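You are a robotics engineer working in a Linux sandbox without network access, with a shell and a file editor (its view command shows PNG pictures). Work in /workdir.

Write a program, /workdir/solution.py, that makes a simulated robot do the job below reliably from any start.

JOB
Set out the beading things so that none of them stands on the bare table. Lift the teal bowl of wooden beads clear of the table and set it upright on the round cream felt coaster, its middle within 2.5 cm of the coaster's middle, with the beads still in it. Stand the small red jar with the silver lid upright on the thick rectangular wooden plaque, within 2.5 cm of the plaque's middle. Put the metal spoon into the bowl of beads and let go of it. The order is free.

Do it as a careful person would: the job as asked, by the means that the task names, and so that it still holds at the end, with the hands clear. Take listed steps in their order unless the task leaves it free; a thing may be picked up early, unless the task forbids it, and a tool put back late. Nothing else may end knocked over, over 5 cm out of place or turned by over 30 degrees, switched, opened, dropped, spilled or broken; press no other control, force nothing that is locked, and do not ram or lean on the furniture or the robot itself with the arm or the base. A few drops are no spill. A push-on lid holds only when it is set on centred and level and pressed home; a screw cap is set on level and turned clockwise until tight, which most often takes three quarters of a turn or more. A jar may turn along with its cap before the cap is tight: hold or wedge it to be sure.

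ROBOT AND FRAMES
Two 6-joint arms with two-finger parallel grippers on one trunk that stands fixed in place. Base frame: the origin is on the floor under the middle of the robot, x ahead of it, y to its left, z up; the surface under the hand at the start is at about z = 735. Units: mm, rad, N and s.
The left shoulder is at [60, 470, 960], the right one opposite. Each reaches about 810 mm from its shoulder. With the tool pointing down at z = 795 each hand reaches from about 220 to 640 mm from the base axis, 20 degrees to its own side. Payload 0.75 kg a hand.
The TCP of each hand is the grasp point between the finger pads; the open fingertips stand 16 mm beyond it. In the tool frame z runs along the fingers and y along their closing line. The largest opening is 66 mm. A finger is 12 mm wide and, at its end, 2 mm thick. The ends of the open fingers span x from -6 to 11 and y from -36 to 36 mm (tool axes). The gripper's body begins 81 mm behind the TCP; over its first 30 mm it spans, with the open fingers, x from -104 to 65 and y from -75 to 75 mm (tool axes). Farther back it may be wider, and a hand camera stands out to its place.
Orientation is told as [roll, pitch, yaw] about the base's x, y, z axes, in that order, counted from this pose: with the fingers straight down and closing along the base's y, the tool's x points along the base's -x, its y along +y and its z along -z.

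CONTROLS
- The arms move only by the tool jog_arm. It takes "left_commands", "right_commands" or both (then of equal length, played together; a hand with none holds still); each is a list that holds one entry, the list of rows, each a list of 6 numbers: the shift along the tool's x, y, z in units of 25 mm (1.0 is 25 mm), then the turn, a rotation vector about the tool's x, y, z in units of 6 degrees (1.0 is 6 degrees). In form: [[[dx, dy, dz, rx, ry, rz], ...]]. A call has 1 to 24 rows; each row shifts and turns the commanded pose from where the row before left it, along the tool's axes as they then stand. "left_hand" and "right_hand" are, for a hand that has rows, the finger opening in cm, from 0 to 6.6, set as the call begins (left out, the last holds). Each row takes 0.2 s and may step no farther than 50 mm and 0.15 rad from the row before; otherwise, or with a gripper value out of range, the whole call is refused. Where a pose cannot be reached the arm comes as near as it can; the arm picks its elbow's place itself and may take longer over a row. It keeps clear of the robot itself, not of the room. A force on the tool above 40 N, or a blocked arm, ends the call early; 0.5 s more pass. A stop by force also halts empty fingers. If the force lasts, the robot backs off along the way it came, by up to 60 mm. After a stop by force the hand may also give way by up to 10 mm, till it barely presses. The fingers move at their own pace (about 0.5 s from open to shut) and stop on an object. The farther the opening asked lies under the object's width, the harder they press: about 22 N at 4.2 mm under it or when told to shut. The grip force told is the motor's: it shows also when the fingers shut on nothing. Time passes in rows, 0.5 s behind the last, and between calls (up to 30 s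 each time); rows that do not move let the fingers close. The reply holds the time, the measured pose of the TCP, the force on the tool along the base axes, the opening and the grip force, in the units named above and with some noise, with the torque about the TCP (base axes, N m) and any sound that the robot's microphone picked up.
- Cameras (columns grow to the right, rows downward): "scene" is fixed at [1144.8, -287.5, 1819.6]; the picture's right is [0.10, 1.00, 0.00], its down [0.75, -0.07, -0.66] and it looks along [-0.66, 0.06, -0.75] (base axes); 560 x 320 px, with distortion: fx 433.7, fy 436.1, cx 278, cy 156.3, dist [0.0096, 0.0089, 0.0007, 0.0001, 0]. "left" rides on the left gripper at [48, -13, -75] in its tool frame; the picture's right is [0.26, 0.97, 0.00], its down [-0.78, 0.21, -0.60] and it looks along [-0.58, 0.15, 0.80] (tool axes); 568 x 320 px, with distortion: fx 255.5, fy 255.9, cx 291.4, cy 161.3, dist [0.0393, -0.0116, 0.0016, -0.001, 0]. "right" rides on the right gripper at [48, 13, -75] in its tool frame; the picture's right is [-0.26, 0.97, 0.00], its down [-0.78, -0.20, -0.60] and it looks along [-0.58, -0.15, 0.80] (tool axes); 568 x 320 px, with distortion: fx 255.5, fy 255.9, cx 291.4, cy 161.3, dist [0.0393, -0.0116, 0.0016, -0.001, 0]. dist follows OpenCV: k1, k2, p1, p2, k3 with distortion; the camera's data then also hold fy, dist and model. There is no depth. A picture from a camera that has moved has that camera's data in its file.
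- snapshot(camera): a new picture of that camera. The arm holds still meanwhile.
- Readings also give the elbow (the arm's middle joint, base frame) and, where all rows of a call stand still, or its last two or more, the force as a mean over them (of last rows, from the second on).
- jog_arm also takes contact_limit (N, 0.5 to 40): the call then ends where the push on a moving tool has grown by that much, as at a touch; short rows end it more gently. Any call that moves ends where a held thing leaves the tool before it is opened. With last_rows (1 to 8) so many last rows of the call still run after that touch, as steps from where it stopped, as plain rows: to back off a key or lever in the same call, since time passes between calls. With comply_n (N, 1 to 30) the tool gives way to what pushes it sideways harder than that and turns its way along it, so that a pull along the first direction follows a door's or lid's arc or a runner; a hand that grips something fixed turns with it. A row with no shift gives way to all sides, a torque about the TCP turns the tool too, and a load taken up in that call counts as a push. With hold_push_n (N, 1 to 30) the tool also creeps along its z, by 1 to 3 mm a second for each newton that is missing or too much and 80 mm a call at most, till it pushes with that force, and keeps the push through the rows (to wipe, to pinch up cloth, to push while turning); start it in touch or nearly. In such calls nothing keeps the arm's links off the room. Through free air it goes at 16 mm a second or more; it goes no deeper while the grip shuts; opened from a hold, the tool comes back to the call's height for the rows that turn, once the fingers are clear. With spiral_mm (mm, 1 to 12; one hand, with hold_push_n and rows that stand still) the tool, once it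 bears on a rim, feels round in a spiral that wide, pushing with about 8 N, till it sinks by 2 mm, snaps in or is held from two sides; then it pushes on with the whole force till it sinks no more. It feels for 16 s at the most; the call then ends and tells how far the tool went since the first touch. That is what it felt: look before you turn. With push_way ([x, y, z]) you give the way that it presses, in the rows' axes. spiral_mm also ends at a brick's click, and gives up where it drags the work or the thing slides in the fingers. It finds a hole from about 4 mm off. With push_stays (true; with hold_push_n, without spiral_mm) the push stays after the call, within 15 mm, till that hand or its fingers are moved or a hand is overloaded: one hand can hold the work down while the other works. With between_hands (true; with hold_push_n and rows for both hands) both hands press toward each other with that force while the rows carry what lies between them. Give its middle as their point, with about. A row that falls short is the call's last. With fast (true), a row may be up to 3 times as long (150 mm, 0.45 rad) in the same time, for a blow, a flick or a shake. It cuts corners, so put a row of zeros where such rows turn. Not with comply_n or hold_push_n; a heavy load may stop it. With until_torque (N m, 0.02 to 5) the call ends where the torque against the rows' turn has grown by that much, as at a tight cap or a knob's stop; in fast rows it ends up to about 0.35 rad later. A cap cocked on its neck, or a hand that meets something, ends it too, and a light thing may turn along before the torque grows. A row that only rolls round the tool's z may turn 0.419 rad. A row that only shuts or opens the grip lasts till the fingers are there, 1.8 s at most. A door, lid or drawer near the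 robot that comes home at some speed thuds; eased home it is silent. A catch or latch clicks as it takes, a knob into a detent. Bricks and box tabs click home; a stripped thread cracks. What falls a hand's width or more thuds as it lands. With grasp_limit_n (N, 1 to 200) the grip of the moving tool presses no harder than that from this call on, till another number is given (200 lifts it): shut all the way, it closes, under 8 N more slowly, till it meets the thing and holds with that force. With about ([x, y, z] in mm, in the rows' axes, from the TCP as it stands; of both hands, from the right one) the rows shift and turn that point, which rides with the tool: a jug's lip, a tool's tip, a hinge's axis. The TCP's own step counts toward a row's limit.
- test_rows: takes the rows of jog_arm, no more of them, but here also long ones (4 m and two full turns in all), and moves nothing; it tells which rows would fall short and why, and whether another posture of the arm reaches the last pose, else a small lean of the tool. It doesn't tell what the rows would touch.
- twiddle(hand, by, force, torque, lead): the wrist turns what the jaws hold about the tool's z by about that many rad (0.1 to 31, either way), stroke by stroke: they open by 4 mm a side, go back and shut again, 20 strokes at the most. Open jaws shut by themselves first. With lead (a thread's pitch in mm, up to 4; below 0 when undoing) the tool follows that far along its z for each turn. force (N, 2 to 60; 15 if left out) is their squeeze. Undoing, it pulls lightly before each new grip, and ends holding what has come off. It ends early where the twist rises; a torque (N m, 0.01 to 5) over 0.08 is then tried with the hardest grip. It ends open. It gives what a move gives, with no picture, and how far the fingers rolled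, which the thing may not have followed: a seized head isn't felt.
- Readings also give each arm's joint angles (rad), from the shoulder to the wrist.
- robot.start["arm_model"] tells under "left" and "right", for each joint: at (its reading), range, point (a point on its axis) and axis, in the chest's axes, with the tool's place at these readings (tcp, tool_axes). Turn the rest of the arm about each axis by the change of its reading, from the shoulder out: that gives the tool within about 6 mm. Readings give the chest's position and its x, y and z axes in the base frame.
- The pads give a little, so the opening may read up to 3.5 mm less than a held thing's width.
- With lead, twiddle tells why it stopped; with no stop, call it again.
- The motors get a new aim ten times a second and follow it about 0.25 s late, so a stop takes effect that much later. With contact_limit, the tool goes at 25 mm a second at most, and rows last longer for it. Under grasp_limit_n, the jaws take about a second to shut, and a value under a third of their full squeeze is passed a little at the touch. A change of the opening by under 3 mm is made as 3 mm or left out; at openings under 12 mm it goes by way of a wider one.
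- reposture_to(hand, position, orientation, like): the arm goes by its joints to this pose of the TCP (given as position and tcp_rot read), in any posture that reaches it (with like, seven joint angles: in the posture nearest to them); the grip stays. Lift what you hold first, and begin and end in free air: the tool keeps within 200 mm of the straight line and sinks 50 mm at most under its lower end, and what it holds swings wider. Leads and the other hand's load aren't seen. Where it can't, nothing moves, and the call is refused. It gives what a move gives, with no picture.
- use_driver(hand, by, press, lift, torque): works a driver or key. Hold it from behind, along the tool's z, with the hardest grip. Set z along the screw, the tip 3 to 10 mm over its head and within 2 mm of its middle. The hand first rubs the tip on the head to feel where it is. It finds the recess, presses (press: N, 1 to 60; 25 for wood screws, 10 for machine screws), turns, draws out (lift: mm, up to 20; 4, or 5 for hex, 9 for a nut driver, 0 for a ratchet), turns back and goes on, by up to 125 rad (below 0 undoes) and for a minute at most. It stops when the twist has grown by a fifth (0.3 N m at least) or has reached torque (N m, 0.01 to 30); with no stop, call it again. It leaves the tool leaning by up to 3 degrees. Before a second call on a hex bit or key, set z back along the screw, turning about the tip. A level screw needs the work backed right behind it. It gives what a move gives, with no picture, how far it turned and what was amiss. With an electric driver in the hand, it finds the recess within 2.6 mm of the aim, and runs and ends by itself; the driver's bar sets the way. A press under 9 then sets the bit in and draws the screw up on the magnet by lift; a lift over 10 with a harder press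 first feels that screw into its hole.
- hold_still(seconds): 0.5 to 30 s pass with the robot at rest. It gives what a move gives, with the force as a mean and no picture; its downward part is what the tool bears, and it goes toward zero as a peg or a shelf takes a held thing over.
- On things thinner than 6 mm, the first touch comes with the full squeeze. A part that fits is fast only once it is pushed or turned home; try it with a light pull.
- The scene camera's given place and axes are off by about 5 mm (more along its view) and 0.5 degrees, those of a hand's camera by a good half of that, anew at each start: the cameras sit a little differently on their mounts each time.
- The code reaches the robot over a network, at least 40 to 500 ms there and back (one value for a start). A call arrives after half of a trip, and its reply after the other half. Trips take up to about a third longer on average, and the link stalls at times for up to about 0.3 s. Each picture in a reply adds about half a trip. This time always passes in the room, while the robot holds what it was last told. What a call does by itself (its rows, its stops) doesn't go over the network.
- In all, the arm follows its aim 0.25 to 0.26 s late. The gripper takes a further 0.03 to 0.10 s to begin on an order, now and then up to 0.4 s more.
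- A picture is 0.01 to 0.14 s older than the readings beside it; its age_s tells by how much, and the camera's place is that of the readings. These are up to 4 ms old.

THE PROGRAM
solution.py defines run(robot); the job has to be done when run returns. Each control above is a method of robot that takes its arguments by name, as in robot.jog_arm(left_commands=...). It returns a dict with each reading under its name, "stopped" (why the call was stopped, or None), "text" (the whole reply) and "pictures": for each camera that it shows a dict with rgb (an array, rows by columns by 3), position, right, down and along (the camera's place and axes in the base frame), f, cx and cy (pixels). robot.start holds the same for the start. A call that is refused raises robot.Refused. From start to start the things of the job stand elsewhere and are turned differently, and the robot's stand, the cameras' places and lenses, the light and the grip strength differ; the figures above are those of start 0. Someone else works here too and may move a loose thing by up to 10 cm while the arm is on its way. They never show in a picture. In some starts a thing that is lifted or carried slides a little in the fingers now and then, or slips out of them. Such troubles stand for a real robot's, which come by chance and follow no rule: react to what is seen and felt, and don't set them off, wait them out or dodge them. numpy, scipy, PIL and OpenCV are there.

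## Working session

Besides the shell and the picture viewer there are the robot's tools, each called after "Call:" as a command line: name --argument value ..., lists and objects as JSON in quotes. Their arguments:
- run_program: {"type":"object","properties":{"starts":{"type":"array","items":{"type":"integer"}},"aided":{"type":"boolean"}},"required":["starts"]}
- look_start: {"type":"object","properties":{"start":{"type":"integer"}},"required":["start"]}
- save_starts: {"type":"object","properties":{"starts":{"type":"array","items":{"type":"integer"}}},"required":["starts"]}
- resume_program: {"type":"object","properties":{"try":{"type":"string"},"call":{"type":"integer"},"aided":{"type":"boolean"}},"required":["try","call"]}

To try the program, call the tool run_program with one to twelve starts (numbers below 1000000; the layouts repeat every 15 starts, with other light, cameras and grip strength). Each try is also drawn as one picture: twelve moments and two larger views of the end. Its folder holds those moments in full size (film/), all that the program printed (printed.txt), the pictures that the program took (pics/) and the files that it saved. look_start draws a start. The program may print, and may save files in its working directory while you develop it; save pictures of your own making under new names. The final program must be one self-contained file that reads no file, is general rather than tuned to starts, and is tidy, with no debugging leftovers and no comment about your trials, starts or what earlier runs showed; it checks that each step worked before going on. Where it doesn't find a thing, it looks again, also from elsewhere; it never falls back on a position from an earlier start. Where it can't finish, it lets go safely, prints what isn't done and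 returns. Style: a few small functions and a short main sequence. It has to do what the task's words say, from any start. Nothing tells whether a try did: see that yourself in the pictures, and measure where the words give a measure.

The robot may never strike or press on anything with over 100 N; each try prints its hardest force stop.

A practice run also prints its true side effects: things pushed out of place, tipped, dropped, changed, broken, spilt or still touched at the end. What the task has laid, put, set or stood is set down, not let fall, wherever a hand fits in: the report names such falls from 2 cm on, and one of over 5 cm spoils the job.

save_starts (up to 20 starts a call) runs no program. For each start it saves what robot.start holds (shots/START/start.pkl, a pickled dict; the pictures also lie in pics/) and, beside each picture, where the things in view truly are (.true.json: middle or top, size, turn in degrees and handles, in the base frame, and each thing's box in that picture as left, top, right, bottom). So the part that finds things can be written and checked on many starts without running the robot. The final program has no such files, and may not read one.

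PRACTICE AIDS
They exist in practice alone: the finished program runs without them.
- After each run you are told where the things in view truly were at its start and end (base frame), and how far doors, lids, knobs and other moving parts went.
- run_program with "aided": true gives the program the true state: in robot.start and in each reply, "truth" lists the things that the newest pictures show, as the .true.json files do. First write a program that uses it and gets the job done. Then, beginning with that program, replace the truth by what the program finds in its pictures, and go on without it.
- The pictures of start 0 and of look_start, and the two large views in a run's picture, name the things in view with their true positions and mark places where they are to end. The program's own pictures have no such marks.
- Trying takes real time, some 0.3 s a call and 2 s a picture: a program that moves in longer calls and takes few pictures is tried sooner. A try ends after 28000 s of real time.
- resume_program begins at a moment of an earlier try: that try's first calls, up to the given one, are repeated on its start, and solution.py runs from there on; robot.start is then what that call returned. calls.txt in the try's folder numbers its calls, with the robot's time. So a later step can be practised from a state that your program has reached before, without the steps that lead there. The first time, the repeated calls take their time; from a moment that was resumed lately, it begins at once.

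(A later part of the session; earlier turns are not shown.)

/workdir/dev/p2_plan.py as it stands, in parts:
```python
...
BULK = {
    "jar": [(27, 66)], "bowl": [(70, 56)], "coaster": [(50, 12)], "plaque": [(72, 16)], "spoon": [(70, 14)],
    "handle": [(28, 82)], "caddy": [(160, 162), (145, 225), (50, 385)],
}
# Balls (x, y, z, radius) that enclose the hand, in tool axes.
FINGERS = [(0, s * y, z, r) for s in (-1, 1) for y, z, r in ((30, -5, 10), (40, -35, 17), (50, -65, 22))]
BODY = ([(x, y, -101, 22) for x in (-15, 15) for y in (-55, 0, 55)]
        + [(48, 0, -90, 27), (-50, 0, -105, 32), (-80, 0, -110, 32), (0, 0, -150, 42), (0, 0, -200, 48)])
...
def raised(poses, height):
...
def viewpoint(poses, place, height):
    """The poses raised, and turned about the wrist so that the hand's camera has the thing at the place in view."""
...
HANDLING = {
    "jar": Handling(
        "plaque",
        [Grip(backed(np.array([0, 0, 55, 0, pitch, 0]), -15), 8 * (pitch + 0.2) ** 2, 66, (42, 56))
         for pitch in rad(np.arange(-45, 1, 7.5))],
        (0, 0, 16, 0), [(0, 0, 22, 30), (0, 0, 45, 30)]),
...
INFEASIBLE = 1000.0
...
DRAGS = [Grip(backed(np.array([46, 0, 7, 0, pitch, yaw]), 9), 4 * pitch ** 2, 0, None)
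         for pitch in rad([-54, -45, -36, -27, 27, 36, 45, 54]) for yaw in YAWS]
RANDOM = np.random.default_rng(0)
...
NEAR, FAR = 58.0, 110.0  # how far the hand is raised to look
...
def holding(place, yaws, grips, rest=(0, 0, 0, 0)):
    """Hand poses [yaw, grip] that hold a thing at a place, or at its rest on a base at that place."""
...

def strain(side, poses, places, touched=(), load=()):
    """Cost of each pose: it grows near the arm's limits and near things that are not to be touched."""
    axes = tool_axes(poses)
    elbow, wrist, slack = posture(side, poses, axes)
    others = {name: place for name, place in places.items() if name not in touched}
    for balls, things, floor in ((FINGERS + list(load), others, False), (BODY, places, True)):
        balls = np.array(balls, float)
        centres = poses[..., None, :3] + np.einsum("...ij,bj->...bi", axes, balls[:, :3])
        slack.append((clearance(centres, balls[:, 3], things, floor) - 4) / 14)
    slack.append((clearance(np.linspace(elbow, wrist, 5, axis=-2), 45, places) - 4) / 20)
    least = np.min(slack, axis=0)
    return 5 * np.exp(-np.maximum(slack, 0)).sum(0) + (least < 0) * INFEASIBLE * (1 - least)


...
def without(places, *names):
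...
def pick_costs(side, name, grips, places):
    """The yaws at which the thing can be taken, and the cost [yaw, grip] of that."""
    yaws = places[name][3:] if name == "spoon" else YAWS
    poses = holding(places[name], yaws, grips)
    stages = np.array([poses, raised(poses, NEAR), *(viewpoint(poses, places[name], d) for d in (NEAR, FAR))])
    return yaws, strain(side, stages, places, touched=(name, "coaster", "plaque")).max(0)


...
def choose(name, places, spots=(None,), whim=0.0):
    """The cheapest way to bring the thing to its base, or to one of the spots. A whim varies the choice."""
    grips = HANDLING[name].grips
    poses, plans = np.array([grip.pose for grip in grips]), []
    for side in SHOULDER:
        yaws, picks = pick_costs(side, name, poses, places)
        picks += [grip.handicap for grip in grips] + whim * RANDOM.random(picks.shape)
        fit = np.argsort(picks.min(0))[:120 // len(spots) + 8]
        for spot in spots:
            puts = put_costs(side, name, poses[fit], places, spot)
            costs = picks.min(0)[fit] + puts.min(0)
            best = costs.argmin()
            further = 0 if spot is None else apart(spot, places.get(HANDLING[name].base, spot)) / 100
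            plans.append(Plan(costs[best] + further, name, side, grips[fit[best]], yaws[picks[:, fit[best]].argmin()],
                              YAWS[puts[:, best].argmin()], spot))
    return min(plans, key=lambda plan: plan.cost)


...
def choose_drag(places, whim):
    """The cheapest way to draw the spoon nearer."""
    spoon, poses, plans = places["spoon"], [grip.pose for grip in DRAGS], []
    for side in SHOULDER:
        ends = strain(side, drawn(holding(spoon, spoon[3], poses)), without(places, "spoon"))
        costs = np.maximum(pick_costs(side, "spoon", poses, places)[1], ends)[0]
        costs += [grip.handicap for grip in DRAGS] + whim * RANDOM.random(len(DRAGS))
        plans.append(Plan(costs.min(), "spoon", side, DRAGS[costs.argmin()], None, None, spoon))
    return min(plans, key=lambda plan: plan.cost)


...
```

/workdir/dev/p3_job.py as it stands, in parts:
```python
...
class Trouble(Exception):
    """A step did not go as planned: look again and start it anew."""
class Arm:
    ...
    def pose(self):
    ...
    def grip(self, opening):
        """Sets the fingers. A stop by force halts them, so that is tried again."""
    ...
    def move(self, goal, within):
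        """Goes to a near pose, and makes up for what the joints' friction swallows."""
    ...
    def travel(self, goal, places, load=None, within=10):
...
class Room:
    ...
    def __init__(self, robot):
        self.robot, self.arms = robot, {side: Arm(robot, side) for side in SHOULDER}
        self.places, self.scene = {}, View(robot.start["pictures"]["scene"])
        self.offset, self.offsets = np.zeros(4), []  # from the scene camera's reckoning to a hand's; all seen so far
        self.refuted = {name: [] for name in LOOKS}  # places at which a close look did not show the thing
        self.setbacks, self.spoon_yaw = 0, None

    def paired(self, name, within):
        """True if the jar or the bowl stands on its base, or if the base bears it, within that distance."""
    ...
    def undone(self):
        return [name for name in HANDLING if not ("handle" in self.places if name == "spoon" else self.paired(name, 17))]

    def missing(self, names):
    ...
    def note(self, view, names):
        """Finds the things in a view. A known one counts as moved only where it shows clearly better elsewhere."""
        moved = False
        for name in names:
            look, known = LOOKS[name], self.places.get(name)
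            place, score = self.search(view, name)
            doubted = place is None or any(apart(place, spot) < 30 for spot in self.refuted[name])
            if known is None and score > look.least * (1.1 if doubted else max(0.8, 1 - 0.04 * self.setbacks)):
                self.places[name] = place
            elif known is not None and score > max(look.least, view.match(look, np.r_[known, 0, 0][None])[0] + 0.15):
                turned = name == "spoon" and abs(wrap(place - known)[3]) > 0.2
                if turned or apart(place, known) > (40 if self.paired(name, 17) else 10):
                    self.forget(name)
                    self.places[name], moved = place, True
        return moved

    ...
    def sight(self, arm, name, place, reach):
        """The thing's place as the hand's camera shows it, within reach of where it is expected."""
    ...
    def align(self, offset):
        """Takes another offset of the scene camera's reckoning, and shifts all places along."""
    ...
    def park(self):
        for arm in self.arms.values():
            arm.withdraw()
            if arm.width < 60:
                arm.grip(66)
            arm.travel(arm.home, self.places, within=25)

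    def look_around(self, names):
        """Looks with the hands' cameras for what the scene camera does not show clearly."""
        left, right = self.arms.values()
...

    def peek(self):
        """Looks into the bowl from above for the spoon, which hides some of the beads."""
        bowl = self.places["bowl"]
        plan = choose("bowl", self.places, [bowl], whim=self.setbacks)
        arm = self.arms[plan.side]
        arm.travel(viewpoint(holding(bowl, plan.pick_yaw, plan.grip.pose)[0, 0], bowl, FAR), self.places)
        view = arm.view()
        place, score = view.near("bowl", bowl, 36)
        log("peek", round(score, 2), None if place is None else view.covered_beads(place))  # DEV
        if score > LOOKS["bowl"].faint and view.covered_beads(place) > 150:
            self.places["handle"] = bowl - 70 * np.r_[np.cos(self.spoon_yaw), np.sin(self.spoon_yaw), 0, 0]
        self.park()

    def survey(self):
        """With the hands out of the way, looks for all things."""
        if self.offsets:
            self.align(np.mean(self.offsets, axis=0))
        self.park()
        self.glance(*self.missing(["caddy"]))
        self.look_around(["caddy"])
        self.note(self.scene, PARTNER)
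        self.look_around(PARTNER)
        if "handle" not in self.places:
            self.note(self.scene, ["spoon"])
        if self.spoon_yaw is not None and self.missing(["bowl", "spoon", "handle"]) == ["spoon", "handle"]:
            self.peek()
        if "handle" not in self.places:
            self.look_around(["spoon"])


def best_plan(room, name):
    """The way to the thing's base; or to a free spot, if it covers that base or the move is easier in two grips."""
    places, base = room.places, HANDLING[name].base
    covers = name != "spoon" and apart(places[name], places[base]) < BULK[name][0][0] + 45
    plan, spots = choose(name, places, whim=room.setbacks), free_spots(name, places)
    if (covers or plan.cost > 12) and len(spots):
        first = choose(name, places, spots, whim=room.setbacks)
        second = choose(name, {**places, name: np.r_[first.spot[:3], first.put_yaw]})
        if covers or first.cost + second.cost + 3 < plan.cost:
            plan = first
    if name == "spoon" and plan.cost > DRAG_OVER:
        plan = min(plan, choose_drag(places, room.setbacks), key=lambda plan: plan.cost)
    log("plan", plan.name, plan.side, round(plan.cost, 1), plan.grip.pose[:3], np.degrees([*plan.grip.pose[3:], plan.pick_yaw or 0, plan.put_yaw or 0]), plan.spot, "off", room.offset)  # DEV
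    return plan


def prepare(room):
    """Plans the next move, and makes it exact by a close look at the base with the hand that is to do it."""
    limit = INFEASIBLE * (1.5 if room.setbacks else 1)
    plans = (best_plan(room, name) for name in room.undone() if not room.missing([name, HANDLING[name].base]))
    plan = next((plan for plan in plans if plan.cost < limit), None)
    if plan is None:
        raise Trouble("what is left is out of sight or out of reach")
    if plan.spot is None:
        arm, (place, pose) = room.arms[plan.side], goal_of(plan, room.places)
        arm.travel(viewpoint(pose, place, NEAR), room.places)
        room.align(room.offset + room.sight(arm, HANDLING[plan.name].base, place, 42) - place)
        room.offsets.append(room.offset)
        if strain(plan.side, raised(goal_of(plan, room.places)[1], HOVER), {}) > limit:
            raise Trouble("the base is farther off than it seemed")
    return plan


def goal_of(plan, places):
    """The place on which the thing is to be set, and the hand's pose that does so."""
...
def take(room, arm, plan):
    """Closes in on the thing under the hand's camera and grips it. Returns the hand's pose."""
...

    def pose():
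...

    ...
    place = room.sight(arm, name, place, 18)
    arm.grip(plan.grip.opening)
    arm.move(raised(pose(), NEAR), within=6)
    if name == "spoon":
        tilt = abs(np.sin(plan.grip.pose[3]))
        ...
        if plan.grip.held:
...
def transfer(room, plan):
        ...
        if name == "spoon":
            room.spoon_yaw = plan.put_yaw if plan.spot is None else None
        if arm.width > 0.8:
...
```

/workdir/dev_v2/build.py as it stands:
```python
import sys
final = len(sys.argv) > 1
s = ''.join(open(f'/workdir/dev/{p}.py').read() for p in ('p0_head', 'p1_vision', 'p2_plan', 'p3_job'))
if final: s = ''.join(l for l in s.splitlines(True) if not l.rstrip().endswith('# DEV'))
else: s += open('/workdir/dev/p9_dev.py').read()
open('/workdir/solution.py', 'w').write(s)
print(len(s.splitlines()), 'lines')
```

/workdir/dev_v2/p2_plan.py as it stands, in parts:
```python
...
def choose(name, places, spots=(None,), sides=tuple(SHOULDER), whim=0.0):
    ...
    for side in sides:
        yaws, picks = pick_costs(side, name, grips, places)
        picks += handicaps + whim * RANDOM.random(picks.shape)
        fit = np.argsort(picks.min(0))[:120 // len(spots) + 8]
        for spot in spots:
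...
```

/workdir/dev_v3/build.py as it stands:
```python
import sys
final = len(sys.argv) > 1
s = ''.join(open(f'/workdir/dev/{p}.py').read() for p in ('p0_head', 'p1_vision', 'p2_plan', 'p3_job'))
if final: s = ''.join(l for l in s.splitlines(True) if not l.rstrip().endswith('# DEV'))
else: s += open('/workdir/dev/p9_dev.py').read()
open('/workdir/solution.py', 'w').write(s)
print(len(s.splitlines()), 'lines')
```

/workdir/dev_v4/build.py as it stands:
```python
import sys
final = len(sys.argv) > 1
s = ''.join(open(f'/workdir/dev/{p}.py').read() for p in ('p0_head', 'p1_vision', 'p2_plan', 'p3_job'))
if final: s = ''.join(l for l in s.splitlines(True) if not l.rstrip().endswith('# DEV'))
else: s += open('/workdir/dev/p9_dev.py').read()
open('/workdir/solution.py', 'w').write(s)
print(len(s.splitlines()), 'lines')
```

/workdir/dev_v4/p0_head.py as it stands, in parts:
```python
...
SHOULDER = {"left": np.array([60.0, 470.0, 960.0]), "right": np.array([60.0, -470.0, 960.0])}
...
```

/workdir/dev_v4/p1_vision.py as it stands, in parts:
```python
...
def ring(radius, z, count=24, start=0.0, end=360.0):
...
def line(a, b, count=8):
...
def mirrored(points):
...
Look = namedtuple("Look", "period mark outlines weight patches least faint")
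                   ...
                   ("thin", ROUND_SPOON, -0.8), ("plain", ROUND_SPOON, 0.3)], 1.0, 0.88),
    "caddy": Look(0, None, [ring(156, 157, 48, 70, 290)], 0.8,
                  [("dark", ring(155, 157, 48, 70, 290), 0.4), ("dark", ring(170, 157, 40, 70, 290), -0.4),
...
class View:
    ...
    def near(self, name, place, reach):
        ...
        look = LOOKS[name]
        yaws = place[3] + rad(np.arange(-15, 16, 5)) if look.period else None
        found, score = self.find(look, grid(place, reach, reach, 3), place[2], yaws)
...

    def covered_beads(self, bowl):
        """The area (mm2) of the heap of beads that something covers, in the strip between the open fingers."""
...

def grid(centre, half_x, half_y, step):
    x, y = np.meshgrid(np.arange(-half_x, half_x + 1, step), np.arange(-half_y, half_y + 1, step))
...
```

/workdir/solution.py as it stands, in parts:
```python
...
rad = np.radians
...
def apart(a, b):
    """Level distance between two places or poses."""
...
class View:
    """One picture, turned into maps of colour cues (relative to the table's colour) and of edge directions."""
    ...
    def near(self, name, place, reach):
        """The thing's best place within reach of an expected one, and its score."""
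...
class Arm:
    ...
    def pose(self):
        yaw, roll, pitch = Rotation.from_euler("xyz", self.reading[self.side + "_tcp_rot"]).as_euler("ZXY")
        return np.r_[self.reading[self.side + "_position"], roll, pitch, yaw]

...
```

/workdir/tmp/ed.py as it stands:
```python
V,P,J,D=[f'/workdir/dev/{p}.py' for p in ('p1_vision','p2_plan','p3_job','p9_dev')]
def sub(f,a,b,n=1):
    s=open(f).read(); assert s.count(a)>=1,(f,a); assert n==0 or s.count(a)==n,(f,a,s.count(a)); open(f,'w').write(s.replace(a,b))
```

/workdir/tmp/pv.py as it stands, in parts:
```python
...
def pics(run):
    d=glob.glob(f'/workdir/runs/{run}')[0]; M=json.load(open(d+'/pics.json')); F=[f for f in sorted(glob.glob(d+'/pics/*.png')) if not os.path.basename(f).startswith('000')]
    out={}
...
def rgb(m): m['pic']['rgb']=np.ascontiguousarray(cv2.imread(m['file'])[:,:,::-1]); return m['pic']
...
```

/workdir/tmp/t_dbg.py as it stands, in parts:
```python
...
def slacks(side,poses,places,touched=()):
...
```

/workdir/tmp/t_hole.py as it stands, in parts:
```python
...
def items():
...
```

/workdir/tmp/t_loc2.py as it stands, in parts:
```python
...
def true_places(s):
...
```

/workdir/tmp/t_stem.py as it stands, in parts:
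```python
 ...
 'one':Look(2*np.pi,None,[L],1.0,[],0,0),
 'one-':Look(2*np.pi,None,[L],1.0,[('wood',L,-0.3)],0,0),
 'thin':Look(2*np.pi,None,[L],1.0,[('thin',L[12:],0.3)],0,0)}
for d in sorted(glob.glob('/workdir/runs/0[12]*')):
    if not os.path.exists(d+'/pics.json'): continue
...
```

```bash
cd /workdir/tmp; python - <<'E'
s=open('t_stem.py').read()
s=s.replace("        out=[]\n","        out=[]; u=np.arange(568)[None]; w=np.arange(320)[:,None]; keep=~((abs(u-v.camera['cx'])>62)&(w>75)); v.edges=v.edges*keep[...,None]; v.cues={k:(c*keep).astype(np.float32) for k,c in v.cues.items()}; v.edges=v.edges.astype(np.float32)\n")
s=s.replace("'one-':Look(2*np.pi,None,[L],1.0,[('wood',L,-0.3)],0,0)","'two-':Look(2*np.pi,None,mirrored(L+[0,2,0]),1.0,[('wood',L,-0.3),('thin',L,0.4)],0,0)")
open('t_stem.py','w').write(s)
E
python t_stem.py > o.txt; grep POS o.txt | sort -k7,7 -n | head -12; for c in 5 7 9 11; do grep neg o.txt | sort -k$c,$c -rn | head -3; done; grep -c neg o.txt
```

```text
POS /013_start58 315 two 0.24/-160 one 0.33/-143 two- 0.50/-145 thin 0.56/-145
POS /013_start58 301 two 0.23/-148 one 0.34/-155 two- 0.52/-145 thin 0.64/-153
POS /012_start14 308 two 0.37/8 one 0.40/10 two- 0.55/0 thin 0.63/11
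POS /013_start58 275 two 0.34/-148 one 0.40/-143 two- 0.55/-143 thin 0.72/-143
POS 024_start100 316 two 0.29/10 one 0.43/10 two- 0.50/10 thin 0.61/11
POS /014_start49 375 two 0.37/169 one 0.46/172 two- 0.67/170 thin 0.75/171
POS 024_start102 315 two 0.36/-14 one 0.47/-13 two- 0.51/-14 thin 0.70/-13
POS 024_start105 230 two 0.46/3 one 0.50/5 two- 0.66/4 thin 0.68/-9
POS /013_start58 328 two 0.50/2 one 0.58/-1 two- 0.82/2 thin 0.86/5
POS 024_start100 334 two 0.50/-167 one 0.58/10 two- 0.79/-167 thin 0.87/-167
POS /013_start58 288 two 0.49/2 one 0.59/2 two- 0.76/2 thin 0.86/4
POS s/013_start3 648 two 0.49/-180 one 0.59/171 two- 0.89/-179 thin 0.87/172
neg s/013_start5 223 two 0.41 one 0.47 two- 0.65 thin 0.56
neg /012_start22 11 two 0.41 one 0.81 two- 0.09 thin 0.37
neg 024_start104 179 two 0.37 one 0.40 two- 0.38 thin 0.43
neg /012_start22 11 two 0.41 one 0.81 two- 0.09 thin 0.37
neg s/013_start5 223 two 0.41 one 0.47 two- 0.65 thin 0.56
neg 024_start103 83 two 0.36 one 0.43 two- 0.37 thin 0.50
neg s/013_start5 223 two 0.41 one 0.47 two- 0.65 thin 0.56
neg s/014_start8 86 two 0.18 one 0.31 two- 0.51 thin 0.62
neg /013_start49 223 two 0.35 one 0.21 two- 0.51 thin 0.50
neg s/013_start3 105 two 0.27 one 0.36 two- 0.33 thin 0.66
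neg /014_start26 85 two 0.25 one 0.35 two- 0.32 thin 0.65
neg /012_start22 88 two 0.27 one 0.34 two- 0.28 thin 0.64
40
```

```bash
cd /workdir/tmp; python pv.py 0.62 013_start5:223 012_start22:11 024_start104:179 024_start103:83 013_start58:315,301 012_start14:308 024_start102:315
```

```text
(no output)
```

View /workdir/tmp/m.png

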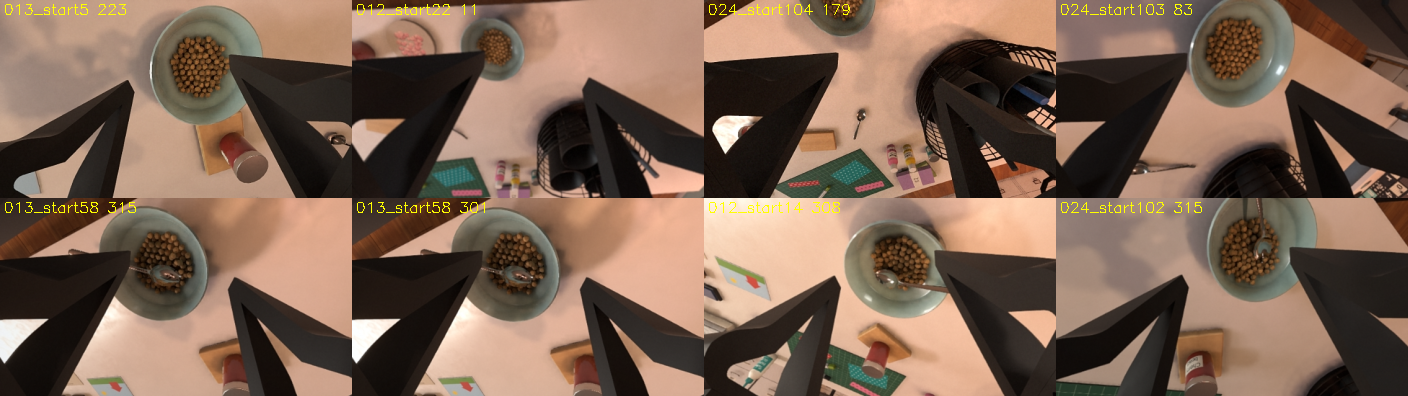

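```bash
cd /workdir/tmp; cat > t_rel.py <<'E'
import sys,glob,os; sys.path.insert(0,'/workdir')
from pv import *
import solution as S
from solution import np,rad,View
for d in sorted(glob.glob('/workdir/runs/0[12]*')):
    if not os.path.exists(d+'/pics.json'): continue
    try: P=pics(os.path.basename(d))
    except Exception as e: continue
    E={}; out=[]
    for n,m in P.items():
        T=m['truth']; r=m['reading']
        if m['camera']!='scene' or any(r.get(s+'_position',[0,0,0])[2]<1040 for s in ('left','right')): continue
        v=None
        for a,b,z in (('bowl','coaster',747),('jar','plaque',751)):
            if a not in T or b not in T: continue
            dist=S.apart(T[a]['centre'],T[b]['centre'])
            if dist>130 and b not in E:
                v=v or View(rgb(m)); t=np.r_[T[b]['centre'][:2],735,rad(T[b]['yaw'])]; p,s=v.near(b,t,36)
                if s>0.55: E[b]=(p-t)[:2]
            elif dist<30 and b in E and sum(o.startswith(a) for o in out)<3:
                v=v or View(rgb(m)); t=np.r_[T[a]['centre'][:2],z,0]; p,s=v.near(a,t,36)
                out.append(f'{a} {s:.2f} '+(str(np.round((p-t)[:2]-E[b]).astype(int).tolist()).replace(' ','') if p is not None else ''))
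    if out: print(d[14:],*sorted(out,key=lambda o:o[0]),flush=True)
E
python t_rel.py
```

```text
011_start10 bowl 1.00 [3,3] bowl 0.94 [1,3] jar 0.69 [-2,-1] jar 0.71 [-2,-1] jar 0.68 [-2,-1]
011_start14 bowl 1.06 [0,2] bowl 1.03 [0,2] bowl 1.03 [0,2] jar 0.55 [-1,-3] jar 0.55 [-1,-2] jar 0.56 [-1,-3]
011_start3 bowl 1.08 [1,-1] bowl 1.06 [1,0] bowl 1.06 [1,0] jar 0.61 [-1,0] jar 0.60 [-2,0] jar 0.63 [-1,0]
011_start4 bowl 1.11 [1,-2] jar 0.72 [1,0] jar 0.71 [1,0] jar 0.72 [0,0]
011_start5 bowl 1.15 [0,-5] jar 0.73 [-2,-2] jar 0.72 [-1,-2] jar 0.73 [-2,-2]
011_start7 bowl 1.07 [3,-2] bowl 1.07 [3,-2] bowl 1.06 [3,-2] jar 0.70 [-1,0] jar 0.69 [-1,-1] jar 0.72 [-1,-1]
012_start14 bowl 1.06 [2,3] bowl 1.06 [2,3] bowl 1.06 [2,3] jar 0.55 [-1,-2] jar 0.56 [-1,-2] jar 0.55 [0,-2]
012_start22 bowl 1.02 [-1,1] bowl 1.02 [-1,1] bowl 0.89 [-1,2] jar 0.88 [-3,-2] jar 0.88 [-3,-2] jar 0.88 [-2,-2]
012_start4 bowl 0.95 [2,-3] jar 0.72 [1,0] jar 0.74 [1,0] jar 0.74 [1,0]
013_start14 bowl 1.06 [0,2] bowl 1.06 [0,2] bowl 0.90 [0,2] jar 0.55 [-1,-3] jar 0.56 [-1,-3] jar 0.55 [-1,-3]
013_start3 bowl 1.07 [2,1] bowl 1.08 [1,0] bowl 1.06 [0,0] jar 0.61 [-1,-2] jar 0.61 [-1,-2] jar 0.62 [-1,-2]
013_start49 bowl 0.86 [-1,-4] bowl 0.85 [-1,-3] bowl 0.85 [-1,-4] jar 0.86 [1,2] jar 0.81 [1,2] jar 0.81 [1,2]
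013_start5 bowl 1.15 [1,-5] bowl 1.15 [1,-5] jar 0.64 [0,-1] jar 0.63 [0,-1] jar 0.64 [0,-1]
013_start58 bowl 1.15 [1,-3] bowl 1.09 [1,-3] bowl 1.04 [1,-3] jar 0.74 [0,-1] jar 0.76 [1,-1] jar 0.72 [1,-1]
013_start8 bowl 1.04 [-1,2] bowl 1.04 [-1,3] bowl 1.04 [-1,3] jar 0.79 [-2,-2] jar 0.80 [-2,-2] jar 0.78 [-2,-2]
014_start14 bowl 1.08 [1,3] bowl 1.07 [0,3] bowl 1.08 [0,3] jar 0.66 [-1,-3] jar 0.66 [-1,-3] jar 0.66 [-1,-3]
014_start26 bowl 0.29 [0,36] bowl 0.19 [4,69] bowl 0.19 [25,16] jar 0.60 [-27,-18] jar 0.86 [-28,-19] jar 0.74 [-26,-18]
014_start49 bowl 0.80 [-2,-4] bowl 0.87 [-1,-3] bowl 0.85 [-2,-3] jar 0.85 [1,2] jar 0.85 [1,2] jar 0.84 [1,2]
014_start5 bowl 1.15 [1,-5] bowl 1.15 [1,-5] bowl 1.15 [1,-5] jar 0.63 [-1,-1] jar 0.71 [-1,-1] jar 0.71 [-1,-1]
014_start7 bowl 1.07 [3,-2] bowl 1.07 [2,-2] bowl 1.07 [2,-2] jar 0.74 [-1,-1] jar 0.77 [-1,-1] jar 0.74 [-1,0]
014_start8 bowl 1.04 [-1,2] bowl 0.87 [1,2] jar 0.77 [-1,-3] jar 0.78 [-1,-3] jar 0.78 [-1,-3]
024_start100 bowl 0.97 [-1,2] bowl 0.98 [-1,2] bowl 0.94 [-1,2] jar 0.80 [-2,-1] jar 0.80 [-2,-1] jar 0.81 [-2,-1]
024_start101 bowl 1.04 [3,-7] bowl 0.97 [3,-7] jar 0.62 [-3,-3] jar 0.62 [-3,-3] jar 0.62 [-3,-3]
024_start102 bowl 1.05 [4,3] bowl 1.05 [4,3] bowl 0.91 [4,3] jar 0.59 [1,-4] jar 0.60 [1,-4] jar 0.59 [1,-4]
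024_start103 bowl 1.09 [2,-1] bowl 0.94 [2,-1] jar 0.81 [-1,-2] jar 0.80 [-1,-2] jar 0.80 [-1,-2]
024_start104 bowl 1.12 [3,3] bowl 1.11 [3,3] bowl 1.11 [3,3]
024_start105 bowl 1.12 [1,1] bowl 0.98 [0,2] jar 0.73 [-2,1] jar 0.73 [-2,1] jar 0.73 [-2,1]
024_start106 bowl 1.20 [-2,-1] bowl 1.20 [-2,-1] bowl 1.20 [-2,-1] jar 0.82 [3,-1] jar 0.82 [2,-1] jar 0.82 [3,-1]
024_start107 bowl 1.04 [2,0] bowl 1.04 [2,0] bowl 1.01 [2,1] jar 0.71 [-2,-3] jar 0.73 [-2,-3] jar 0.72 [-2,-3]
```

```bash
cd /workdir; cp -r dev dev_v5; cd tmp; python - <<'E'
from ed import *
s=open(V).read()
a=s.index("    def covered_beads"); b=s.index("def grid(")
open(V,'w').write(s[:a].rstrip()+"\n\n\n"+s[b:])
sub(V,'''    "caddy": Look(''','''    "handle": Look(2 * np.pi, None, [line((80, 0, 32), (-6, 0, 67), 24)], 1.0, [], 0.4, 0.4),
    "caddy": Look(''')
sub(V,"rad(np.arange(-15, 16, 5))","rad(np.arange(-20, 21, 5))")
s=open(J).read()
a=s.index("    def peek"); b=s.index("    def survey")
open(J,'w').write(s[:a]+'''    def peek(self):
        """Looks for the spoon's handle on the bowl's rim, from over where it was let go."""
        plan, (bowl, pose) = self.spoon_plan, goal_of(self.spoon_plan, self.places)
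        arm, yaw = self.arms[plan.side], plan.put_yaw + 0.6 * np.sin(2 * len(self.refuted["handle"]))
        arm.travel(viewpoint(pose, bowl, FAR), self.places)
        with suppress(Trouble):
            self.places["handle"] = self.sight(arm, "handle", np.r_[bowl[:3] - ring(70, 0, 1, *np.degrees([yaw, yaw]))[0], yaw], 30)
        self.park()

'''+s[b:])
sub(J,"np.r_[bowl[:3] - ring(70, 0, 1, *np.degrees([yaw, yaw]))[0], yaw], 30)","rim, 30)")
sub(J,'''        arm.travel(viewpoint(pose, bowl, FAR), self.places)
''','''        rim = np.r_[bowl[:2] - 70 * np.array([np.cos(yaw), np.sin(yaw)]), bowl[2], yaw]
        arm.travel(viewpoint(pose, bowl, FAR), self.places)
''')
sub(J,"self.setbacks, self.spoon_yaw = 0, None","self.setbacks, self.spoon_plan = 0, None  # the plan by which the spoon was last carried to the bowl")
sub(J,"if self.spoon_yaw is not None and","if self.spoon_plan and")
sub(J,"room.spoon_yaw = plan.put_yaw if plan.spot is None else None","room.spoon_plan = plan if plan.spot is None else None")
sub(J,'''        return [name for name in HANDLING if not ("handle" in self.places if name == "spoon" else self.paired(name, 17))]
''','''        spoon_in = "handle" in self.places
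        done = {"jar": self.paired("jar", 17), "bowl": self.paired("bowl", 19 if spoon_in else 15), "spoon": spoon_in}
        return [name for name in done if not done[name]]

    def covers_base(self, name):
        return self.paired(name, BULK[name][0][0] + 45)
''')
sub(J,'''            elif known is not None and score > max(''','''            elif known is not None and score > look.least and name == "bowl" and apart(place, known) < 40:
                self.places[name] = place  # the same camera has shown the coaster, so this tells best how well it sits
            elif known is not None and score > max(''')
sub(J,'''    """The way to the thing's base; or to a free spot, if it covers that base or the move is easier in two grips."""
    places, base = room.places, HANDLING[name].base
    covers = name != "spoon" and apart(places[name], places[base]) < BULK[name][0][0] + 45
''','''    """The way to the thing's base; or to a free spot, if the move is easier in two grips."""
    places = room.places
''')
sub(J,"if (covers or plan.cost > 12) and","if plan.cost > 12 and")
sub(J,"if covers or first.cost","if first.cost")
sub(J,'''    if plan.spot is None:
        arm, (place''','''    if plan.spot is None and not room.covers_base(plan.name):
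        arm, (place''')
sub(J,'''    arm.grip(plan.grip.opening)
    arm.move(raised(pose(), NEAR), within=6)
''','''    if room.covers_base(name):
        room.align(room.offset + place - room.places[name])
    if strain(arm.side, pose(), room.places, touched=(name, "coaster", "plaque")) > 1.5 * INFEASIBLE:
        raise Trouble(f"the {name} is not where this grip fits")
    arm.grip(plan.grip.opening)
    arm.move(raised(pose(), NEAR), within=6)
''')
E
cd ..; python dev/build.py; cat tmp/t_dbg.py; python tmp/lg.py 024_start106 150 200 | cut -c1-170 | grep -v " n1 " | head -40; grep "search\|^plan" runs/024_start106/printed.txt | tail -7
```

```text
950 lines
from t_loc2 import true_places
exec(''.join(open(f'/workdir/dev/{p}.py').read() for p in ('p0_head','p1_vision','p2_plan','p3_job')))
np.set_printoptions(suppress=True,precision=1,linewidth=200)
def slacks(side,poses,places,touched=()):
    axes=tool_axes(poses); elbow,wrist,slack=posture(side,poses,axes); others=without(places,*touched)
    for balls,things,floor in ((FINGERS,others,False),(BODY,places,True)):
        balls=np.array(balls,float); c=poses[...,None,:3]+np.einsum("...ij,bj->...bi",axes,balls[:,:3]); slack.append((clearance(c,balls[:,3],things,floor)-4)/14)
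    slack.append((clearance(np.linspace(elbow,wrist,5,axis=-2),45,places)-4)/20); return np.array(slack[1:]).T
for r in ([11,637,35,78],[14,647,33,122]):
    P=true_places(int(r[0])); P['jar']=P['plaque']+[0,0,16,0]; P['bowl']=P['coaster']+[0,0,12,0]; P['spoon']=sp=np.r_[r[1:3],735,rad(r[3])]
    poses=holding(sp,sp[3],[g.pose for g in DRAGS])[0]
    c=strain('left',poses,P,('spoon',))
    for i in np.argsort(c)[:3]:
        p=poses[i]; print(r,p[:3],np.degrees(p[3:]),c[i].round())
        print(slacks('left',np.array([p,raised(p,NEAR),viewpoint(p,sp,NEAR),viewpoint(p,sp,FAR),drawn('left',p)]),P,('spoon',)))
print('reach inner bend- bend+ spin fingers body forearm')
#150 snap right
sight spoon [560.73 -50.13 735. 0.07] 1.4 err [-7.3 -4.1] z 0.0 tyaw 5.0
 #151 r t197.3 n5 [516.4,-58.0,811.1] [7 -20 2] F [2.4,2.3,5.4] w 66.1 0.1
#152 snap right
sight spoon [571.9 -44.37 735. 0.08] 1.45 err [3.9 1.6] z 0.0 tyaw 5.0
 #153 r t199.3 n4 [516.3,-58.2,808.3] [7 -20 2] F [-5.3,-6.4,3.5] w 31.9 0.1
MOVED spoon [568.0,-46.0,742.0] [566.0,48.0,742.0] 5.0 -29.0
 #154 r t200.6 n3 [540.8,-48.4,804.6] [8 -26 1] F [-16.8,-16.1,4.1] w 31.9 0.1
lower [15.6 10.6 7.5 5.2 5.8 4.3 4.3] [5.6 6.6 5.1 7.3 8.2] 5.1 21
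 #176 r t220.9 n4 [548.9,-47.9,754.7] [9 -27 0] F [-11.4,-11.9,9.4] w 14.1 0.5
grasp spoon [546.78 -47.17 749.12 0.14 -0.47 0.08] [2.12 -0.73 5.58 -0. -0.01 -0.]
 #178 r t223.4 n4 [548.6,-48.1,753.6] [9 -27 0] F [-0.5,-1.1,7.5] w 0.0 19.4 HELD spoon [-8. 107. 34.] tilt 18
Trying again: the spoon is not in the fingers
 #198 r t241.9 n4 [550.2,-47.7,853.4] [9 -27 0] F [1.2,0.0,-6.9] w 66.1 0.1
 #199 r t246.6 n20 [330.1,-449.3,1076.2] [2 -27 19] F [11.0,0.5,5.1] w 66.1 0.0
#200 snap scene {'bowl': (322,-181,775,0),'coaster': (325,-173,741,0),'jar': (525,-283,784,0),'plaque': (523,-280,743,0),'spoon': (563,63,742,18)}
plan spoon right 2072.7 [-30.5 -4.57 12.11] [40. -9. 0. 332.61 30.] [350. -350. 735. 0.] off [6.21 -14.38 0. 0.]
Trying again: what is left is out of sight or out of reach
plan spoon right 2076.7 [-30.5   -4.57  12.11] [ 40.    -9.     0.   332.61  30.  ] [ 350. -350.  735.    0.] off [  6.21 -14.38   0.     0.  ] 
search plaque [ 516.4  -286.42  735.      2.18] 1.03  err [-6.6 -6.4] z 0.0 tyaw 125.0
search jar [ 522.54 -290.34  751.      0.  ] 0.81  err [-2.5 -7.3] z 0.0 tyaw -5.0
search bowl [ 317.57 -187.41  747.      0.  ] 1.2  err [-4.4 -6.4] z 0.0 tyaw -165.0
search coaster None 0.0 
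search spoon [558.87  58.3  735.     5.81] 1.09  err [-4.1 -4.7] z 4.0 tyaw -27.0
plan spoon right 2073.1 [-30.5   -4.57  12.11] [ 40.    -9.     0.   332.61  30.  ] [ 350. -350.  735.    0.] off [  6.21 -14.38   0.     0.  ] 
```

```bash
cd /workdir/tmp; cat > t_dbg2.py <<'E'
exec(open('t_dbg.py').read().split('for r in')[0])
P=true_places(1); print(P)
P['jar']=P['plaque']+[0,0,16,0]; P['bowl']=P['coaster']+[0,0,12,0]; P['spoon']=sp=np.r_[563,63,735,rad(-27)]
for name,G in (('grip',HANDLING['spoon'].grips),('drag',DRAGS)):
  poses=holding(sp,sp[3],[g.pose for g in G])[0]
  for side in SHOULDER:
    c=strain(side,poses,P,('spoon',)); c2=pick_costs(side,'spoon',np.array([g.pose for g in G]),P)[1][0]
    for i in {np.argmin(c),np.argmin(c2)}:
        p=poses[i]; print(name,side,p[:3],np.degrees(p[3:]),c[i].round(),c2[i].round())
        print(slacks(side,np.array([p,raised(p,NEAR),viewpoint(p,sp,NEAR),viewpoint(p,sp,FAR)]),P,('spoon',)))
print('reach inner bend- bend+ spin fingers body forearm')
E
python t_dbg2.py; python - <<'E'
import cv2,glob
f=sorted(glob.glob('/workdir/runs/024_start106/film/*')); print(f[-3:])
E
grep "search caddy" ../runs/024_start106/printed.txt
```

```text
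{'bowl': array([326. ,  11. , 735. ,  -2.6]), 'jar': array([ 328. , -291. ,  735. ,    2.5]), 'coaster': array([ 325. , -173. ,  735. ,    1.9]), 'plaque': array([ 523. , -280. ,  735. ,    2.2]), 'spoon': array([568. , -46. , 735. ,   0.1]), 'caddy': array([604., 236., 735.,   0.])}
grip left [530.   75.8 745.9] [ 40. -27. -27.] 2090.0 2090.0
[[-0.3 16.7  5.2 12.3  3.8 -1.1  0.6  4.5]
 [ 1.1 16.7  5.8 11.5  3.8 -1.1  0.7  5. ]
 [ 1.4 16.7  6.6 10.6  3.9 -0.3  1.2  5.3]
 [ 1.5 16.7  8.1  8.7  4.   0.6  2.5  6.1]]
grip right [533.7  72.8 747.1] [ 40.  -9. -27.] 2491.0 2495.0
[[-1.5 17.6  2.4 15.6  3.1 -1.   0.9  4. ]
 [-0.3 17.6  3.1 14.8  3.1 -1.   1.2  5.4]
 [-0.2 17.6  4.3 13.4  3.1 -0.   1.7  5.6]
 [-0.2 17.6  6.3 10.9  3.2  1.   2.9  6.4]]
drag left [597.6  41.8 748.4] [  0. -45.   3.] 2878.0 2882.0
[[-1.7 17.6  3.6 14.2  3.2 -1.9 -1.9  1.9]
 [-0.4 17.6  4.1 13.5  3.3 -1.9 -1.9  2.6]
 [-0.  17.6  8.1  8.8  3.5 -1.3 -0.7  3. ]
 [-0.3 17.6  9.7  6.8  3.6 -0.2  0.2  4.4]]
drag left [596.9  43.6 747.3] [  0.  54. 168.] 2879.0 2875.0
[[ 0.6 15.8 -1.  19.8  3.  -1.9 -1.9  1. ]
 [ 2.3 15.8 -0.4 19.   2.9 -1.9 -1.9  1.2]
 [ 2.7 15.8  1.7 16.5  2.5 -1.9 -1.9  1.8]
 [ 3.1 15.8  3.8 14.   2.2 -1.9 -1.9  2.7]]
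drag right [599.1  36.7 747.3] [   0.   54. -132.] 2813.0 2814.0
[[-1.8 17.2 -0.3 18.9  1.7  0.8 -1.7  2.9]
 [-0.1 17.2  0.2 18.3  1.   0.8  2.4  5.3]
 [ 0.1 17.2  0.9 17.4  1.7  0.4  3.   5.7]
 [ 0.7 17.2  3.1 14.8 -0.   1.6  4.3  7.5]]
drag right [599.1  36.7 747.3] [  0. -54.  48.] 2813.0 5345.0
[[-1.8 17.2 -0.3 18.9  4.1  0.8 -0.3  2.9]
 [-0.1 17.2  0.2 18.3  4.1  0.8  3.3  5.3]
 [ 0.5 17.2  3.5 14.4  4.2  2.5  3.3  7. ]
 [ 0.6 17.2  5.7 11.7  4.3  4.1  4.1  7.9]]
reach inner bend- bend+ spin fingers body forearm
['/workdir/runs/024_start106/film/09_254s.png', '/workdir/runs/024_start106/film/10_263s.png', '/workdir/runs/024_start106/film/11_269s.png']
search caddy [593.33 246.32 735.     0.01] 0.86  err [-10.7  11.3] z 0.0 tyaw None
```

```bash
cd /workdir/tmp; python pv.py 1.25 024_start106:200,150
```

```text
(no output)
```

View /workdir/tmp/m.png

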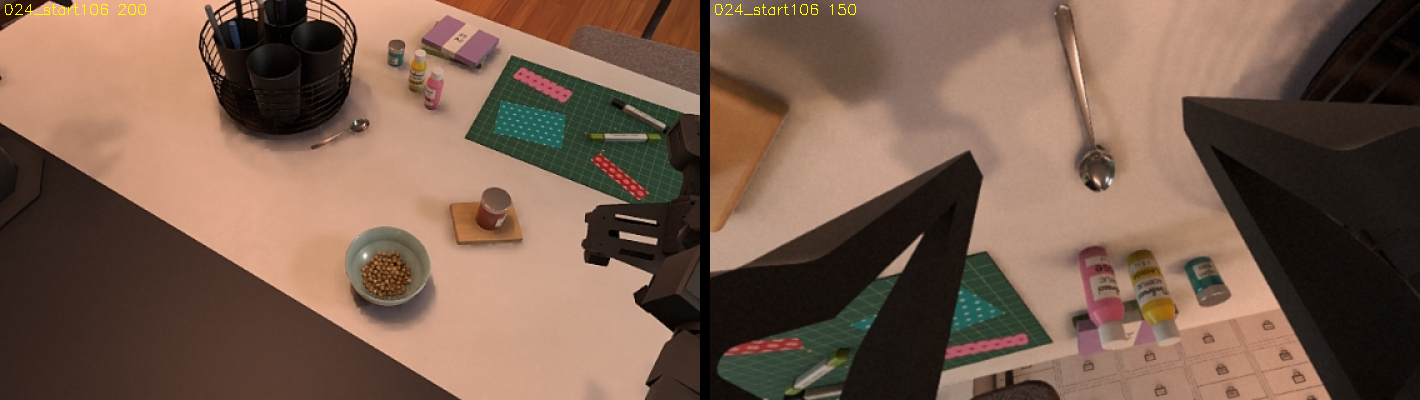

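```bash
cd /workdir/tmp; python - <<'E'
from ed import *
sub(P,'''FINGERS = [(0, s * y, z, r) for s in (-1, 1) for y, z, r in ((30, -5, 10), (40, -35, 17), (50, -65, 22))]
''','''FINGER = [(0, -3, -5, 10), (0, 7, -35, 17), (0, 17, -65, 22)]  # y counts outward from its pad
''')
sub(P,"def strain(side, poses, places, touched=(), load=()):","def strain(side, poses, places, touched=(), load=(), opening=66):")
sub(P,'''    for balls, things, floor in ((FINGERS + list(load), others, False), (BODY, places, True)):''','''    fingers = [(x, way * (y + opening / 2), z, radius) for x, y, z, radius in FINGER for way in (-1, 1)]
    for balls, things, floor in ((fingers + list(load), others, False), (BODY, places, True)):''')
sub(P,'''    poses = holding(places[name], yaws, grips)
    stages = np.array([poses, raised(poses, NEAR), *(viewpoint(poses, places[name], d) for d in (NEAR, FAR))])
    return yaws, strain(side, stages, places, touched=(name, "coaster", "plaque")).max(0)
''','''    poses = holding(places[name], yaws, [grip.pose for grip in grips])
    looking = np.array([viewpoint(poses, places[name], height) for height in (NEAR, FAR)])
    taking, touched = np.array([poses, raised(poses, NEAR)]), (name, "coaster", "plaque")
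    costs = np.maximum(strain(side, looking, places, touched),
                       strain(side, taking, places, touched, opening=grips[0].opening)).max(0)
    return yaws, costs + [grip.handicap for grip in grips]
''')
sub(P,'''        yaws, picks = pick_costs(side, name, poses, places)
        picks += [grip.handicap for grip in grips] + whim * RANDOM.random(picks.shape)
''','''        yaws, picks = pick_costs(side, name, grips, places)
        picks += whim * RANDOM.random(picks.shape)
''')
sub(P,'''without(places, "spoon"))
        costs = np.maximum(pick_costs(side, "spoon", poses, places)[1], ends)[0]
        costs += [grip.handicap for grip in DRAGS] + whim * RANDOM.random(len(DRAGS))
''','''without(places, "spoon"), opening=0)
        costs = np.maximum(pick_costs(side, "spoon", DRAGS, places)[1], ends)[0] + whim * RANDOM.random(len(DRAGS))
''')
sub(J,'''touched=(name, "coaster", "plaque")) > 1.5''','''(name, "coaster", "plaque"), opening=plan.grip.opening) > 1.5''')
sub(J,'''            if arm.width < 60:
                arm.grip(66)
            arm.travel(arm.home, self.places, within=25)
''','''            arm.travel(arm.home, self.places, within=25)
            if arm.width < 60:
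                arm.grip(66)
''')
E
cat t_mc.py; python pv.py 0.83 024_start104:41,46,53,63,80,99,118,174,336
```

```text
from t_loc2 import true_places
import sys
exec(''.join(open(f'/workdir/dev/{p}.py').read() for p in ('p0_head','p1_vision','p2_plan','p3_job')))
from multiprocessing import Pool
def G(stations,most_roll,skews):
    return np.array([backed(np.array([x,8*roll*np.cos(yaw),0,roll,pitch,yaw+rad(k)]),16) for x in stations for roll in rad(np.arange(-most_roll,most_roll+1,8)) for pitch in rad(np.arange(-54,55,9)) for yaw in (0,np.pi) for k in skews])
S={'stem':G((-28,-18,-8,2),40,(0,)),'stem24':G((-28,-18,-8,2),24,(0,)),'head8':G((44,),8,(0,)),'head0k':G((44,),0,(-40,-20,0,20,40)),'head8k':G((44,),8,(-40,-20,0,20,40)),'end':G((-54,-42),40,(0,)),'end16k':G((-54,-30,0),16,(-40,-20,0,20,40)),'end0k':G((-54,-30,0),0,(-50,-25,0,25,50))}
def one(s):
    rng=np.random.default_rng(s); out=[]
    P=true_places(s); P['jar']=P['plaque']+[0,0,16,0]; P['bowl']=P['coaster']+[0,0,12,0]
    while len(out)<24:
        a=rng.uniform(0,6.283); d=rng.uniform(70,100); q=P['spoon']+[d*np.cos(a),d*np.sin(a),0,rng.uniform(-.25,.25)]
        pts=q[:3]+np.outer([-66,-30,0,30,60],[np.cos(q[3]),np.sin(q[3]),0])+[0,0,5]
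        if clearance(pts,12,without(P,'spoon'))<0: continue
        Q={**P,'spoon':q}
        out.append([s,*q[:2],np.degrees(q[3])]+[min(pick_costs(side,'spoon',g,Q)[1].min() for side in SHOULDER) for g in S.values()])
    return out
if __name__=='__main__':
    R=np.array(sum(Pool(2).map(one,range(15)),[])); C=R[:,4:]<1000; N=list(S)
    print({n:round(C[:,i].mean(),3) for i,n in enumerate(N)})
    for combo in (('stem','head8'),('stem','head0k'),('stem','head8k'),('stem','end'),('stem','end','head8'),('stem','end','head8k'),('stem','end16k','head8k'),('stem','end0k','head0k'),N):
        print(combo, round(C[:,[N.index(c) for c in combo]].any(1).mean(),3))
    print(np.round(R[~C.any(1)][:,:4]).astype(int).tolist())
    np.save('mc.npy',R)
```

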